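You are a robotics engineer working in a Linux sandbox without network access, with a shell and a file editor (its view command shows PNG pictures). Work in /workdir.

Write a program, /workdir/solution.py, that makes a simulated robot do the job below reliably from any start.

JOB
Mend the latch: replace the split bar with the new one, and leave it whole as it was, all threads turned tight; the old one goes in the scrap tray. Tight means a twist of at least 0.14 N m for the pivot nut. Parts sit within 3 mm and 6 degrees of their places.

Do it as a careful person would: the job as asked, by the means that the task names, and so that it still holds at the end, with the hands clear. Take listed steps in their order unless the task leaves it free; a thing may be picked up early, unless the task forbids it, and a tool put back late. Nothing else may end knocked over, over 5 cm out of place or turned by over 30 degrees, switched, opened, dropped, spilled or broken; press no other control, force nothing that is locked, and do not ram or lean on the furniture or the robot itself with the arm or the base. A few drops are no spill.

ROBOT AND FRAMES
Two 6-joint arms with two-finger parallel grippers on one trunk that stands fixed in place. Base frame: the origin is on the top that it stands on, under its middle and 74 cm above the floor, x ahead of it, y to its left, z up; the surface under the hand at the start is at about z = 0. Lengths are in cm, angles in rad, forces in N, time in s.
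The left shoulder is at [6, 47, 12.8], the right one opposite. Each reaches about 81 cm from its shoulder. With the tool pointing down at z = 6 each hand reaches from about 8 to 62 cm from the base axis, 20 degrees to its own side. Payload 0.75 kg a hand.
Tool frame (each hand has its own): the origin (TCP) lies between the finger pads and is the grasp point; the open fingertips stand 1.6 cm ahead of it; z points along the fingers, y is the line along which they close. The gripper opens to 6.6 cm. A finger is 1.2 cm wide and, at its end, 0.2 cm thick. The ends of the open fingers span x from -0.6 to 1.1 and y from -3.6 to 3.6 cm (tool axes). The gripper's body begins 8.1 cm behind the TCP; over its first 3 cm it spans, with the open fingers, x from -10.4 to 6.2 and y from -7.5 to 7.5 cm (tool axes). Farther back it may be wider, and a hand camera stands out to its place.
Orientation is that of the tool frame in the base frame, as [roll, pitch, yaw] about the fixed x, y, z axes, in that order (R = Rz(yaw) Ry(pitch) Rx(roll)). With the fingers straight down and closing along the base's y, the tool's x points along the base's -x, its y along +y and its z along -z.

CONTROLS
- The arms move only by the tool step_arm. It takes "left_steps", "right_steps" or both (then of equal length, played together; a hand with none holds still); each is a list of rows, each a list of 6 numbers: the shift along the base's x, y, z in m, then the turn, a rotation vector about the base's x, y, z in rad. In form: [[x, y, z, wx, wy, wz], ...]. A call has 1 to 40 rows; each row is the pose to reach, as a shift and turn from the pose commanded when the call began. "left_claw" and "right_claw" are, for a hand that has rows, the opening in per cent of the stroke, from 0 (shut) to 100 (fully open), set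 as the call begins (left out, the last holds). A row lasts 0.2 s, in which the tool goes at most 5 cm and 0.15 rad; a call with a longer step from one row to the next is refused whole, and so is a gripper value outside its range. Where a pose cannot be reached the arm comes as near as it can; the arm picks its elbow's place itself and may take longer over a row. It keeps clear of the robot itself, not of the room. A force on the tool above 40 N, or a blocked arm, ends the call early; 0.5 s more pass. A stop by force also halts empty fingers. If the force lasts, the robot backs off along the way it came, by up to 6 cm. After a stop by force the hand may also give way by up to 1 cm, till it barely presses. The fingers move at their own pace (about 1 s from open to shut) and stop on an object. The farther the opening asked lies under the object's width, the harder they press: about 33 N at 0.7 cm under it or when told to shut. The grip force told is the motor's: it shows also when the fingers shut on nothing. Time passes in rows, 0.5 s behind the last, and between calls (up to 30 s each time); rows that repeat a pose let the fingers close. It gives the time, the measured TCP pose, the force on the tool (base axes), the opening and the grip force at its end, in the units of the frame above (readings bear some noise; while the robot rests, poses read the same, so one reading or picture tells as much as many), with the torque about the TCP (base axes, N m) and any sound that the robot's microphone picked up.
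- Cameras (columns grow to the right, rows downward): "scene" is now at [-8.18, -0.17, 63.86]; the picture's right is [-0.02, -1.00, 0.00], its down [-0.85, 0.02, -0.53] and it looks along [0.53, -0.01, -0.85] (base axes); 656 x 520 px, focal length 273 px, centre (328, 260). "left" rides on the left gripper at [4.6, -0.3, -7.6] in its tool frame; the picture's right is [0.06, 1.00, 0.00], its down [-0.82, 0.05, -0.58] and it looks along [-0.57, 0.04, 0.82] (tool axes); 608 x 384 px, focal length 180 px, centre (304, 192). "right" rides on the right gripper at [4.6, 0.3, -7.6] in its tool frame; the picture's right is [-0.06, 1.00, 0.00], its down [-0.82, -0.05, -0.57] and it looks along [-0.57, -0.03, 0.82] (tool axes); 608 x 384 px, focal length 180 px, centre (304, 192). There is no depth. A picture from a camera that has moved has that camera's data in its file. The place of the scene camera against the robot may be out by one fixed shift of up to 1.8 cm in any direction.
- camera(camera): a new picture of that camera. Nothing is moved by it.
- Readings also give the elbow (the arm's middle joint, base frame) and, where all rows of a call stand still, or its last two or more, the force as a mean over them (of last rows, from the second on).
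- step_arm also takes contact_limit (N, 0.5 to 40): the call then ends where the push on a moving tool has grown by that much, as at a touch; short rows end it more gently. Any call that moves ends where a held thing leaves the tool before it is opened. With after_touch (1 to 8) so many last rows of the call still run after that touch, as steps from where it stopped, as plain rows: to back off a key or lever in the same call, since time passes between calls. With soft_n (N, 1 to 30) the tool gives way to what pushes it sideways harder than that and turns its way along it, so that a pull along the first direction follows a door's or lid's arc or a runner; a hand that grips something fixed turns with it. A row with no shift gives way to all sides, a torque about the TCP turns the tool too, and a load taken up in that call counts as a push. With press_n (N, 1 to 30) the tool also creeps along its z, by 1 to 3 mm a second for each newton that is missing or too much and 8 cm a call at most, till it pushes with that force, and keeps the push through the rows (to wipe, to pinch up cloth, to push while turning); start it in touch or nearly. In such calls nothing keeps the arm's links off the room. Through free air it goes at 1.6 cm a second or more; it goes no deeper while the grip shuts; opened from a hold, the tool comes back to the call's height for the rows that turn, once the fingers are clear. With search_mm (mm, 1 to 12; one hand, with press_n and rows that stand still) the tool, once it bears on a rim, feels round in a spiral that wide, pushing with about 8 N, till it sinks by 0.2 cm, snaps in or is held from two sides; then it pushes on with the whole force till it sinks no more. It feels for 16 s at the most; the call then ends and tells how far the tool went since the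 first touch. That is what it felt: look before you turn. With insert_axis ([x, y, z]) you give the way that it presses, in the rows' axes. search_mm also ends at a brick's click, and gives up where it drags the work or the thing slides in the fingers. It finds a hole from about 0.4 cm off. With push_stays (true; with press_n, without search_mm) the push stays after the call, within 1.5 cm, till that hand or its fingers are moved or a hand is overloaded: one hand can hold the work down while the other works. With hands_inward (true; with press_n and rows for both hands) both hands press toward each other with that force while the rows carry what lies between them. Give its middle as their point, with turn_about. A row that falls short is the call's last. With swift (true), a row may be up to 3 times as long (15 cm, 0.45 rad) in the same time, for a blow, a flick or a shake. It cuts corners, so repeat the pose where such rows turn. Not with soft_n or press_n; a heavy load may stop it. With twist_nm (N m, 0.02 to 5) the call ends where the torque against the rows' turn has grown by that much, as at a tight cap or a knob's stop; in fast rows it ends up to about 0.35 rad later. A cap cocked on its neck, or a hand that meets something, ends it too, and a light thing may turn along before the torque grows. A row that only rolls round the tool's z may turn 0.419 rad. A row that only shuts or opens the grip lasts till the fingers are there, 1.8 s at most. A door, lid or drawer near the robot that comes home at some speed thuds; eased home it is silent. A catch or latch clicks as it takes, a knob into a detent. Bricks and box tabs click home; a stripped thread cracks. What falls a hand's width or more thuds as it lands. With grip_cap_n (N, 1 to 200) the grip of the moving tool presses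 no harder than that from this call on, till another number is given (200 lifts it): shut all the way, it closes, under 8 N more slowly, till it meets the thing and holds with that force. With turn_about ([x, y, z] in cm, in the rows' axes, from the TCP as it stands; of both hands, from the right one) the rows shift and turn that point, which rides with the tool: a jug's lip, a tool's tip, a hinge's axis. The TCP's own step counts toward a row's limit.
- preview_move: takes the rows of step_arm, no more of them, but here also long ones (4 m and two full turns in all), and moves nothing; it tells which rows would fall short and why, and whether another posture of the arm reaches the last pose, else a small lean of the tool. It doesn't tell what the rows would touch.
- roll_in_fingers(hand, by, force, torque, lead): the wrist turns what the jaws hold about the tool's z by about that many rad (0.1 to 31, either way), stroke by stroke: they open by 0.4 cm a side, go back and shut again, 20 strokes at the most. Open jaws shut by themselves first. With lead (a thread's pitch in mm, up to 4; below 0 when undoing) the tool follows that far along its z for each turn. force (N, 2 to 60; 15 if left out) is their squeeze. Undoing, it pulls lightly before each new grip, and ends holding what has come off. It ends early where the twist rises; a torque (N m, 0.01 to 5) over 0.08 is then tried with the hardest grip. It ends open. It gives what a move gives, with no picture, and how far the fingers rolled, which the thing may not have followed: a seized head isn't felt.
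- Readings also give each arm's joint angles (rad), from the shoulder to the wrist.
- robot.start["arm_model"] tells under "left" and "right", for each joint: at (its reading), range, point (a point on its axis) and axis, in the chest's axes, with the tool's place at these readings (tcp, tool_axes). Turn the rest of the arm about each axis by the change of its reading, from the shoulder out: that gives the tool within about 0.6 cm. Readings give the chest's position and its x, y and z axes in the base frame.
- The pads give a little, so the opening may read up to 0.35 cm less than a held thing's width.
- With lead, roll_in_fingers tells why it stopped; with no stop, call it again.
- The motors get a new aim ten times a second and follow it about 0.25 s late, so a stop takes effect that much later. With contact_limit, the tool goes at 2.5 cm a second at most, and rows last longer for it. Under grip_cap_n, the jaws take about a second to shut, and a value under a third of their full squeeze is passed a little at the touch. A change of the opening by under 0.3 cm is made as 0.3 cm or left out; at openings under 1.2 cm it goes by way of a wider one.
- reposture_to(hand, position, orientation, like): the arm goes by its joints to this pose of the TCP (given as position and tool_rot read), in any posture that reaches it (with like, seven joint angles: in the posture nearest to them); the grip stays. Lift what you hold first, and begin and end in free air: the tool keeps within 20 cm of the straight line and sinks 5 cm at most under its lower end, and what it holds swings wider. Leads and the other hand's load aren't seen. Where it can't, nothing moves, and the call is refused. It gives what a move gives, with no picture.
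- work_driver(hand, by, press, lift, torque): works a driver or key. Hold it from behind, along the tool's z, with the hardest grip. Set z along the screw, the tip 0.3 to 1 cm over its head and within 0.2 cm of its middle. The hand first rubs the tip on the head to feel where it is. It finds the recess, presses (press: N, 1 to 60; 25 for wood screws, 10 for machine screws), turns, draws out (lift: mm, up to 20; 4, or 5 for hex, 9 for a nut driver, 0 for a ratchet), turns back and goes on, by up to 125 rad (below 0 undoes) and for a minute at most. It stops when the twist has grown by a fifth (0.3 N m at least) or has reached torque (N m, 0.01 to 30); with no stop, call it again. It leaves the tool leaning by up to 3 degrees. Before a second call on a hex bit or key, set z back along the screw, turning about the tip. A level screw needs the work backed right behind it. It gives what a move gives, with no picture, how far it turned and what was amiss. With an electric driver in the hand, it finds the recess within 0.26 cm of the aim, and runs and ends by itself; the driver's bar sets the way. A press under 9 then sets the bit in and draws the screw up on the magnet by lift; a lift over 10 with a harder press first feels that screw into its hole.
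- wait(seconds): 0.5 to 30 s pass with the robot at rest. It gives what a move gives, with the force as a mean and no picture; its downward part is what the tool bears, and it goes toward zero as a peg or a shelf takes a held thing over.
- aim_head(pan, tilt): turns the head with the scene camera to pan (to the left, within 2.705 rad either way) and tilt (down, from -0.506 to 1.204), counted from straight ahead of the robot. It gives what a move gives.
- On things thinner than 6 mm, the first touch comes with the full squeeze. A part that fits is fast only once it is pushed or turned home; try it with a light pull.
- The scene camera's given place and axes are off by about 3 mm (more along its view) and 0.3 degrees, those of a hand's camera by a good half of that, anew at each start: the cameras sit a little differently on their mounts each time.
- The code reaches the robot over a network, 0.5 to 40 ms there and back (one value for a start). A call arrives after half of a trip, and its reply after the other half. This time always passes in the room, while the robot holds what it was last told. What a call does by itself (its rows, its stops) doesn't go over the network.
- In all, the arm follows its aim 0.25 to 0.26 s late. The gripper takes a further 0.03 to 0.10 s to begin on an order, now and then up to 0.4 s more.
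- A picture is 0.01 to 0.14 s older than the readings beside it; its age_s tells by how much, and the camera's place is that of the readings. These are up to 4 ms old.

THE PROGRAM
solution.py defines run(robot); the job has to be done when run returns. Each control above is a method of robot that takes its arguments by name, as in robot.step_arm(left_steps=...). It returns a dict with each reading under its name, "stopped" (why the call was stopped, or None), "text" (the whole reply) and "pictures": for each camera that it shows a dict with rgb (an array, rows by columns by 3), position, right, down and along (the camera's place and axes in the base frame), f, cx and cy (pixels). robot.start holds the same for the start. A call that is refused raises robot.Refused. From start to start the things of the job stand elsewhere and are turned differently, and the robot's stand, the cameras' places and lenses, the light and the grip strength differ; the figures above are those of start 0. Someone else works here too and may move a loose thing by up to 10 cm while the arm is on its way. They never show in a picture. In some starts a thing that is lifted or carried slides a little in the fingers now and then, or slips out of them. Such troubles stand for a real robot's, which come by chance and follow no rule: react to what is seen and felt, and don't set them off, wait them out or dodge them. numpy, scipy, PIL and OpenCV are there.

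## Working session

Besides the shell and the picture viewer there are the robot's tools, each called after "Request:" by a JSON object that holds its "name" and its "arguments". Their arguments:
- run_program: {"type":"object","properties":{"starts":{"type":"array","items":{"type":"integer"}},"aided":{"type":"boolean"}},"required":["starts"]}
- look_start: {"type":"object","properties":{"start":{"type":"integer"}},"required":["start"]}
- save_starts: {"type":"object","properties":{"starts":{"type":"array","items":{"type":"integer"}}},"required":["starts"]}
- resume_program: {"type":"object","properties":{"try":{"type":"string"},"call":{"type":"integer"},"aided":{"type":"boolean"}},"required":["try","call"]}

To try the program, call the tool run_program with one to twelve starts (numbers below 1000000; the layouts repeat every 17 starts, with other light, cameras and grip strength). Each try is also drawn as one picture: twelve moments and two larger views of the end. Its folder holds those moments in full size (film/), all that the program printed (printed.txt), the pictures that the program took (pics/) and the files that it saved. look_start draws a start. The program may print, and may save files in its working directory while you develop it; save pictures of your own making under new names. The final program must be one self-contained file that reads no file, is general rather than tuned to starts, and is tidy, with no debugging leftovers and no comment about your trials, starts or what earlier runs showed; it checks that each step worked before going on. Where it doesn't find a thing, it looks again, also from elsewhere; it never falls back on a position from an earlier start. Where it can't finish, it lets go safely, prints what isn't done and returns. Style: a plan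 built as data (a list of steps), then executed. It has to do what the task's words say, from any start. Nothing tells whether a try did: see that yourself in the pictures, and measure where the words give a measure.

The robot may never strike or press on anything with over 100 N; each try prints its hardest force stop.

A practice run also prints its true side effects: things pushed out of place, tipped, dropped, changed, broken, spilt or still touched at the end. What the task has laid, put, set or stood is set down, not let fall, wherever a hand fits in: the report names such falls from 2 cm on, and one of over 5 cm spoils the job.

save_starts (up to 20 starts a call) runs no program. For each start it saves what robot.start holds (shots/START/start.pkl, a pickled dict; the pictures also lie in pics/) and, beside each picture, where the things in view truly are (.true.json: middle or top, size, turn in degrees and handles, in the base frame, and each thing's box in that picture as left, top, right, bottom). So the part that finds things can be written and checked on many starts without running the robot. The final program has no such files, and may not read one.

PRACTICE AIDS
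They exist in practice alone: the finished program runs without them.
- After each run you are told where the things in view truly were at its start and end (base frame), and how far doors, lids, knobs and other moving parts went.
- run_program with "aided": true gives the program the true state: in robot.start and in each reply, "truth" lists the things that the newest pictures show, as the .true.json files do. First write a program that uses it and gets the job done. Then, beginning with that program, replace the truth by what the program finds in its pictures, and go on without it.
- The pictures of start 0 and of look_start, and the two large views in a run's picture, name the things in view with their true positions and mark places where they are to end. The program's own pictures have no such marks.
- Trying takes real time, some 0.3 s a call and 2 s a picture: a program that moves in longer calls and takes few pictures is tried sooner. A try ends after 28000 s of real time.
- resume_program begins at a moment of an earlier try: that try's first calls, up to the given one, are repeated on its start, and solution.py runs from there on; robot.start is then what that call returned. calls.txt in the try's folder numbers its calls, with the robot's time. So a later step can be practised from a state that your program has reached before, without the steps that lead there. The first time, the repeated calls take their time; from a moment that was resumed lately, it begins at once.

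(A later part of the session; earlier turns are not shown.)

```bash
cd /workdir && cat src/g_skills.py src/h_plan.py
```

```text
# ---------------------------------------------------------------- handling

SWING = 5.7 * DEG  # here the bar is out from under the keeper, and still short of the staple's pin
SWEEP = 2.75  # the wrist turns the nut from this far on one side to as far on the other
STROKE_RISE = 0.11  # how far the nut travels in one such sweep
NUT_FREE = 4.4  # the height of the nut's underside where the thread ends


class Handler(Bench):
    """Taking, carrying, laying and fitting parts."""

    def __init__(self, robot):
        super().__init__(robot)
        self.router = Router(self)

    def look(self, hand):
        """At the latch: learn where the hand and what it holds truly are."""
        picture = hand.picture()
        if not self.sight_board(hand, picture):
            raise Mishap("the latch board is not in sight")
        if hand.held and not self.sight_held(hand, picture):
            raise Mishap(f"the {hand.held} is not in sight")

    def nut_grip(self, hand, roll, height):
        """The tool's pose on the nut at this height on the stud, with the wrist at this turn."""
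        stud = self.places["board"][:3, 3]
        return downward(*stud[:2], height + NUT_GRIP, hand.bearing(stud) + roll)

    def true_up(self, hand):
        """Look at the board with the wrist at three turns; what turns along is the camera's error."""
        axes, errors = [], []
        self.travel(hand, self.nut_grip(hand, 0, 9), OPENINGS["nut"])
        for roll in (-2.1, 2.1, 0):
            hand.spin(roll - hand.roll(hand.tool))
            self.look(hand)
            axes.append(hand.tool[:3, :3])
            errors.append(hand.error[:3].copy())
        hand.error[:3] = np.mean(errors, axis=0)
        hand.mount_error = np.einsum("nij,ni->j", axes, errors - hand.error[:3]) / len(axes)

    def make_sure(self, hand, name, doubt):
        """See that a part is still about where the hand is heading."""
        if name in self.fitted:
            self.look(hand)
        elif self.sight_part(hand, name, doubt) > 1 + 2.5 * doubt:
            raise Mishap(f"the {name} has moved")

    def take(self, hand, name, grip):
        """Look at a part on the way down to it, and shut the fingers on it.

        A bar droops in a shallow grip, so the fingers go down till they touch what it lies on.
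        """
        self.router.failed_grips.append((hand, grip.tobytes()))
        if name == "nut" and not hand.mount_error.any():
            self.true_up(hand)
        self.travel(hand, shifted(self.places[name] @ grip, UP * 6), OPENINGS[name])
        self.make_sure(hand, name, 1.0)
        hand.settle(shifted(self.places[name] @ grip, UP * 3.5), 0.25)
        self.make_sure(hand, name, 0.4)
        height = hand.lower(self.places[name] @ grip, 0.9 if name in BARS else 0, 12)
        if height > 0.8:
            raise Mishap(f"the fingers met something on their way to the {name}")
        if name in BARS:
            self.places[name] = shifted(self.places[name], UP * height)
        self.grasp(hand, name, grip)
        self.router.failed_grips.clear()

    def grasp(self, hand, name, grip):
        """Shut the fingers, which centres the part between them and squares it to the pads."""
        if name == "nut":
            hand.approach(self.places[name] @ grip)
        hand.jaws(0)
        if abs(hand.width / WIDTHS[name] - 1) > 0.18:
            hand.jaws(OPENINGS[name])
            raise Mishap(f"the fingers did not get hold of the {name}")
        miss = difference(inverse(hand.tool) @ self.places[name] @ grip, np.eye(4))
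        hand.held, hand.hold = name, displaced(np.eye(4), miss * (1, 0, 1, 0, 1, 0)) @ inverse(grip)

    def release(self, hand, rise=0.0):
        name = hand.held
        self.places[name], hand.held = self.place(name), None
        hand.jaws(OPENINGS[name])
        if rise and hand.move(shifted(hand.tool, UP * rise)):
            raise Mishap(f"the fingers did not come clear of the {name}")

    def bring(self, hand, place, tolerance):
        """Close in on a pose for the held part."""
        hand.settle(place @ inverse(hand.hold), tolerance)

    def lift(self, hand):
        """Raise the held part straight up to its carrying height, and hold it level."""
        name, start = hand.held, hand.tool
        rise = CARRY_HEIGHT[name] - self.place(name)[2, 3]
        if rise > 0.5 and (hand.move(shifted(start, UP * rise), stride=0.6, contact_limit=20)
                           or hand.force[2] < -1.5 * BEARING):
            hand.move(start, stride=0.6)
            self.release(hand)
            raise Mishap(f"the {name} is caught")
        self.fitted.discard(name)
        for _ in range(3):
            picture = hand.picture()
            self.sight_board(hand, picture)
            if not self.sight_held(hand, picture):
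                raise Mishap(f"the {name} is not in sight")
            place = self.place(name)
            if apply(place, MODELS[name].corners)[:, 2].min() > CARRY_HEIGHT[name] - 1.3:
                return
            level = flat(*place[:2, 3], CARRY_HEIGHT[name], heading(place))
            hand.move(level @ inverse(hand.hold), contact_limit=20)
        raise Mishap(f"the {name} does not come free")

    def carry(self, hand, target):
        """Take the held part to above a pose."""
        if hand.follow(self.router.route(hand, raised(target, CARRY_HEIGHT[hand.held]))):
            raise Mishap(f"the {hand.held} did not get through")

    def set_down(self, hand, target):
        """Lower the held part till it bears, and let go."""
        picture = hand.picture()
        self.sight_board(hand, picture)
        self.sight_held(hand, picture)
        self.bring(hand, shifted(target, UP * 3), 0.3)
        if hand.lower(target @ inverse(hand.hold), 0.9, 8) > 0.8:
            raise Mishap(f"something is in the way of the {hand.held}")
        self.release(hand, 5)

    def lay(self, hand, target):
        """Set the held part down, and see how it lies."""
        name = hand.held
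        self.set_down(hand, target)
        spot = self.places[name] @ middle(name)
        self.places[name] = flat(*spot[:2, 3], target[2, 3], heading(spot)) @ inverse(middle(name))
        self.sight_part(hand, name, 0.6)

    def locate(self, name):
        """Find a thing; if it has fallen over, give it quarter turns on a free spot till it stands."""
        for _ in range(4):
            form = self.find(name)
            if form == name:
                return
            spots = sorted(self.router.free_spots(name),
                           key=lambda one: one[1] + 0.01 * norm((one[0] - self.place(form))[:2, 3]))
            turn = lying(MODELS[form].corners, (0, -90 * DEG, 0))
            self.set_down(*self.fetch(form, [spot @ turn for spot, _ in spots[:54]], "right"))
            self.forget(form)
        raise Mishap(f"the {name} does not stay upright")

    def fetch(self, name, targets, purpose):
        """Bring a part to above one of the targets, by a stopover if need be; give hand and target."""
        self.locate(name)
        for stopovers in range(3):
            hand = self.holder(name)
            if not hand:
                hand, grip, _ = self.router.next_leg(name, targets, purpose, stopovers)
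                self.take(hand, name, grip)
            if name in self.fitted and name == "nut":
                self.unscrew(hand)
            elif name in self.fitted and name in BARS:
                self.swing(hand, SWING)
            self.lift(hand)
            target = self.router.next_leg(name, targets, purpose, stopovers)[2]
            self.carry(hand, target)
            if any(target is one for one in targets):
                return hand, target
            self.lay(hand, target)
        raise Mishap(f"the {name} could not be brought to its place")

    def swing(self, hand, angle):
        """Turn the held bar about the stud."""
        for _ in range(5):
            self.look(hand)
            miss = angle - heading(self.on_board(hand.held))
            if abs(miss) < 0.5 * DEG:
                return
            if self.nudge(hand, miss):
                break
        raise Mishap(f"the {hand.held} does not swing")

    def nudge(self, hand, angle):
        goal = turned(hand.tool, UP * angle, self.places["board"][:3, 3])
        return hand.follow(hand.path(hand.tool, goal, swing=0.02))

    def insert(self, hand, seat, rim, slack):
        """Work the held part down its stud or pins, whose tops stand `rim` above its seat."""
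        self.look(hand)
        self.bring(hand, shifted(seat, UP * (rim + 1.2)), 0.5)
        self.look(hand)
        hand.approach(shifted(seat, UP * (rim + 0.45)) @ inverse(hand.hold))
        aim, shoves, way = hand.tool[2, 3], 0, np.zeros(2)
        while shoves < 7 and aim > (seat @ inverse(hand.hold))[2, 3] - 1.5:
            if hand.tool[2, 3] - aim < 0.27:
                hand.command([[0, 0, -0.125, 0, 0, 0], [0, 0, -0.25, 0, 0, 0]])
                aim -= 0.25
                continue
            self.look(hand)
            place = self.place(hand.held)
            miss = difference(seat, place)
            if miss[2] > -slack and norm(miss[:2]) < 0.3:
                return
            jammed = hand.held in BARS and miss[2] > -1 and norm(miss[3:5]) > 1.5 * DEG
            if jammed and shoves % 2:
                hand.move(turned(hand.tool, miss[3:], place[:3, 3]))
            else:
                way = miss[:2] - 0.12 * way
                way /= norm(way)
                hand.shove(way, 0.7 + 0.12 * shoves)
            shoves += 1
        raise Mishap(f"the {hand.held} does not go on")

    def comes_off(self, hand):
        """Try the held part with a light pull."""
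        height = hand.tool[2, 3]
        for _ in range(3):
            hand.command(np.zeros((5, 6)), press_n=4, insert_axis=[0, 0, 1])
            if hand.tool[2, 3] - height > 0.7:
                return True
            if hand.force[2] < -9:
                break
        return False

    def regrip(self, hand, roll, height):
        """Let go of the nut, turn the wrist back and take hold again."""
        self.release(hand, 0.8)
        hand.spin(roll - hand.roll(hand.tool))
        grip = grips("nut", "move")[0]
        self.places["nut"] = self.nut_grip(hand, roll, height) @ inverse(grip)
        self.grasp(hand, "nut", grip)

    def unscrew(self, hand):
        """Turn the held nut back, sweep by sweep, till it lifts off."""
        height = self.place("nut")[2, 3]
        for _ in range(14):
            angle = SWEEP - hand.roll(hand.tool)
            hand.spin(angle)
            height = min(height + STROKE_RISE * angle / (2 * SWEEP), NUT_FREE)
            if height > NUT_FREE - 0.25 and self.comes_off(hand):
                return
            self.regrip(hand, -SWEEP, height)
        raise Mishap("the nut does not come off")

    # After a mishap.

    def put_down(self, hand):
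        """Get a part out of the fingers: on a free spot if it can be carried, else where it is."""
        name = hand.held
        try:
            if name not in self.fitted:
                self.lift(hand)
                spot = self.router.next_leg(name, [], "move")[2]
                self.carry(hand, spot)
                self.lay(hand, spot)
        except Mishap:
            if hand.held and not hand.emptied:
                hand.move(shifted(hand.tool, -UP * hand.tool[2, 3]), stride=0.5, contact_limit=10)
        if hand.held:
            self.release(hand)
            if name not in self.fitted:
                self.forget(name)

    def recover(self, let_go):
        """Note what has slipped away, lay down what is held if so asked, and raise the empty hands."""
        for hand in self.hands:
            if hand.emptied:
                name = hand.held
                self.release(hand)
                self.forget(name)
            if hand.held and let_go:
                self.put_down(hand)
            if not hand.held and hand.tool[2, 3] < TRAVEL_HEIGHT - 1:
                hand.move(raised(hand.tool, TRAVEL_HEIGHT))

# ---------------------------------------------------------------- the job

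ASIDE = {"nut": flat(-4.4, 2.4, BOARD_TOP), "staple": flat(-5.4, -13, BOARD_TOP, np.pi / 2)}
TRAY_FLOOR = 0.4
TRAY_HALF = np.array([4.9, 14.9])
AJAR = 2.3 * DEG  # here the bar lies midway between the staple's legs
TIGHT = 0.14  # N m
WRIST_FRICTION = 0.12  # N m


class Mender(Handler):
    """The steps of the job. Each checks its result, and can be begun again after a mishap."""

    def put_aside(self, name):
        hand, target = self.fetch(name, turnings(name, self.places["board"] @ ASIDE[name]), "move")
        self.lay(hand, target)

    def in_tray(self):
        place = inverse(self.places["tray"]) @ self.place("old bar")
        points = footprint("old bar", place, 0)
        return np.all(np.abs(points[:, :2]) < TRAY_HALF + 0.5) and points[:, 2].max() < 2

    def scrap(self):
        self.locate("tray")
        self.locate("old bar")
        if self.holder("old bar") or not self.in_tray():
            bed = flat(0, 0, TRAY_FLOOR)
            targets = [place @ inverse(middle("old bar"))
                       for place in turnings("tray", self.places["tray"] @ bed)]
            hand, target = self.fetch("old bar", targets, "move")
            target = inverse(self.places["tray"]) @ target
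            if self.sight_part(hand, "tray") > 4:
                raise Mishap("the tray has moved")
            self.lay(hand, self.places["tray"] @ target)
        if not self.in_tray():
            raise Mishap("the old bar does not lie in the tray")

    def check_seated(self, hand, name, play):
        """Look at a part that was let go on the latch, and make sure that it is in its place."""
        self.sight_part(hand, name, 0.3)
        across, upward = self.unseated(name)
        if across > 0.5:
            self.fitted.discard(name)
        if across > 0.35 or upward > play:
            raise Mishap(f"the {name} does not sit in its place")

    def fit_bar(self):
        seat = self.places["board"] @ SEATS["new bar"] @ flat(0, 0, 0, SWING)
        hand, _ = self.fetch("new bar", [seat], "mount")
        self.insert(hand, seat, rim=2.5, slack=0.2)
        self.fitted.add("new bar")
        hand.command([[0, 0, 0.5, 0, 0, 0]])
        self.swing(hand, AJAR)
        self.release(hand, 5)
        self.check_seated(hand, "new bar", 0.4)

    def bar_off(self, angle):
        return abs(heading(self.on_board("new bar")) - angle)

    def turn_bar(self, angle, beyond=0.0):
        """Swing the new bar on its stud to an angle, and lean on it a little beyond if so asked."""
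        hand = self.holder("new bar")
        if not hand:
            takings = [(self.router.effort(one, "new bar", self.places["new bar"], grip), one, grip)
                       for one in self.hands for grip in (bar_grip(5.5), bar_grip(7))]
            _, hand, grip = min(takings, key=lambda taking: taking[0])
            self.take(hand, "new bar", grip)
        self.swing(hand, angle)
        if beyond:
            self.nudge(hand, beyond)
        self.release(hand, 5)
        self.check_seated(hand, "new bar", 0.4)

    def fit_staple(self):
        self.locate("new bar")
        if self.holder("new bar") or self.bar_off(AJAR) > 1.6 * DEG:
            if self.holder("staple"):
                self.put_aside("staple")
            self.turn_bar(AJAR)
        hand, seat = self.fetch("staple", [self.places["board"] @ SEATS["staple"]], "mount")
        self.sight_part(hand, "new bar", 0.3)
        if self.bar_off(AJAR) > 2 * DEG:
            raise Mishap("the new bar lies in the way of the staple")
        hand.heard = ""
        self.insert(hand, seat, rim=1.25, slack=0.8)
        self.fitted.add("staple")
        self.release(hand, 3)
        self.places["staple"] = seat
        self.check_seated(hand, "staple", 0.9)
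        self.snap_home(hand, seat)
        self.check_seated(hand, "staple", 0.4)

    def snap_home(self, hand, seat):
        """Press on the staple with the shut fingertips till it is heard to snap on."""
        grip = min(grips("staple", "mount"),
                   key=lambda one: abs(hand.roll(seat @ one) - hand.roll(hand.tool)))
        hand.jaws(0)
        for force, draw in ((25, 1.5), (28, 2.2), (28, 0.7)):
            hand.settle(shifted(seat @ grip, UP * 1.9), 0.3)
            hand.press(force, draw)
            hand.move(shifted(seat @ grip, UP * 4))
            if hand.heard.rfind("snap") > hand.heard.rfind("pop"):
                hand.jaws(OPENINGS["staple"])
                return
        raise Mishap("the staple does not snap home")

    def close_latch(self):
        self.locate("new bar")
        self.turn_bar(0, -1 * DEG)
        if self.bar_off(0) > 0.8 * DEG:
            raise Mishap("the latch is not closed")

    def start_nut(self):
        tip = flat(*self.places["board"][:2, 3], NUT_FREE)
        hand, _ = self.fetch("nut", turnings("nut", tip), "mount")
        hand.move(self.nut_grip(hand, SWEEP, NUT_FREE + 1.4))
        self.insert(hand, tip @ flat(0, 0, 0, heading(self.place("nut"))), rim=0.3, slack=0.15)
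        self.fitted.add("nut")
        hand.spin(-SWEEP - hand.roll(hand.tool), 0.2)
        if self.comes_off(hand):
            self.fitted.discard("nut")
            raise Mishap("the nut does not catch its thread")

    def wind_home(self, hand):
        """Turn the nut on in small steps; tell the twist with which it came up tight, if it did."""
        twists = []
        while len(twists) < 16 and hand.roll(hand.tool) > -ROLL_LIMIT + 0.04:
            hand.spin(-0.04)
            twists.append(hand.torque[2] - WRIST_FRICTION)
            if twists[-1] > 2.5 * TIGHT:
                return twists[-1]
        if len(twists) == 16 and np.median(twists[-6:]) > 1.2 * TIGHT:
            return max(twists)
        return None

    def tighten_nut(self):
        self.locate("nut")
        if "nut" not in self.fitted:
            self.start_nut()
        hand = self.holder("nut")
        if not hand:
            hand, grip, _ = self.router.next_leg("nut", turnings("nut", self.places["nut"]), "mount")
            self.take(hand, "nut", grip)
        home = SEATS["nut"][2, 3]
        height = np.clip(self.place("nut")[2, 3], home, NUT_FREE - STROKE_RISE)
        for _ in range(12):
            self.regrip(hand, SWEEP, height)
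            stopped = hand.spin(-SWEEP - hand.roll(hand.tool), 0.145, twist_nm=0.08)
            height = max(home, height - STROKE_RISE)
            twist = stopped and self.wind_home(hand)
            if twist:
                print(f"The pivot nut took a twist of {twist:.2f} N m.")
                break
        else:
            self.start_nut()
            raise Mishap("the nut did not come up tight, and was started anew")
        self.release(hand, 5)
        self.places["nut"] = self.places["board"] @ SEATS["nut"]
        self.sight_part(hand, "nut", 0.3)
        if self.unseated("nut")[1] > 0.3:
            self.start_nut()
            raise Mishap("the nut was cocked, and was started anew")

    def inspect(self):
        """Look at the latch and into the tray once more, and take the hands away."""
        for name in ("new bar", "staple", "nut", "tray", "old bar"):
            self.locate(name)
        hand, _ = self.close_view((self.places["board"] @ middle("board"))[:2, 3])
        for name in ("staple", "nut", "new bar"):
            self.check_seated(hand, name, 0.4)
        if self.bar_off(0) > 1.0 * DEG:
            self.close_latch()
            self.tighten_nut()
            raise Mishap("the latch had come open, and was closed again")
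        for hand in self.hands:
            self.park(hand)


PLAN = [
    ("find the latch, the tray and the new bar", Mender.survey, ()),
    ("unscrew the pivot nut and lay it aside", Mender.put_aside, ("nut",)),
    ("pull the staple off and lay it aside", Mender.put_aside, ("staple",)),
    ("lay the split bar in the scrap tray", Mender.scrap, ()),
    ("set the new bar on the stud", Mender.fit_bar, ()),
    ("press the staple back on", Mender.fit_staple, ()),
    ("close the latch", Mender.close_latch, ()),
    ("start the pivot nut on its thread", Mender.start_nut, ()),
    ("turn the pivot nut tight", Mender.tighten_nut, ()),
    ("look the work over and take the hands clear", Mender.inspect, ()),
]
ATTEMPTS = 12


def succeeds(mender, action, *arguments):
    try:
        action(mender, *arguments)
        return True
    except (Mishap, mender.robot.Refused) as mishap:
        print("Mishap:", mishap)
        return False


def carry_out(mender, action, arguments):
    """Try a step till it works; every third time, begin again with empty hands."""
    for attempt in range(1, ATTEMPTS + 1):
        if succeeds(mender, action, *arguments):
            return True
        succeeds(mender, Mender.recover, attempt % 3 == 0)
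    return False


def run(robot):
    mender = Mender(robot)
    for number, (title, action, arguments) in enumerate(PLAN):
        if not carry_out(mender, action, arguments):
            succeeds(mender, Mender.recover, True)
            for hand in mender.hands:
                succeeds(mender, Mender.park, hand)
            print("Not done:", "; ".join(step[0] for step in PLAN[number:]))
            return
        print("Done:", title)
```

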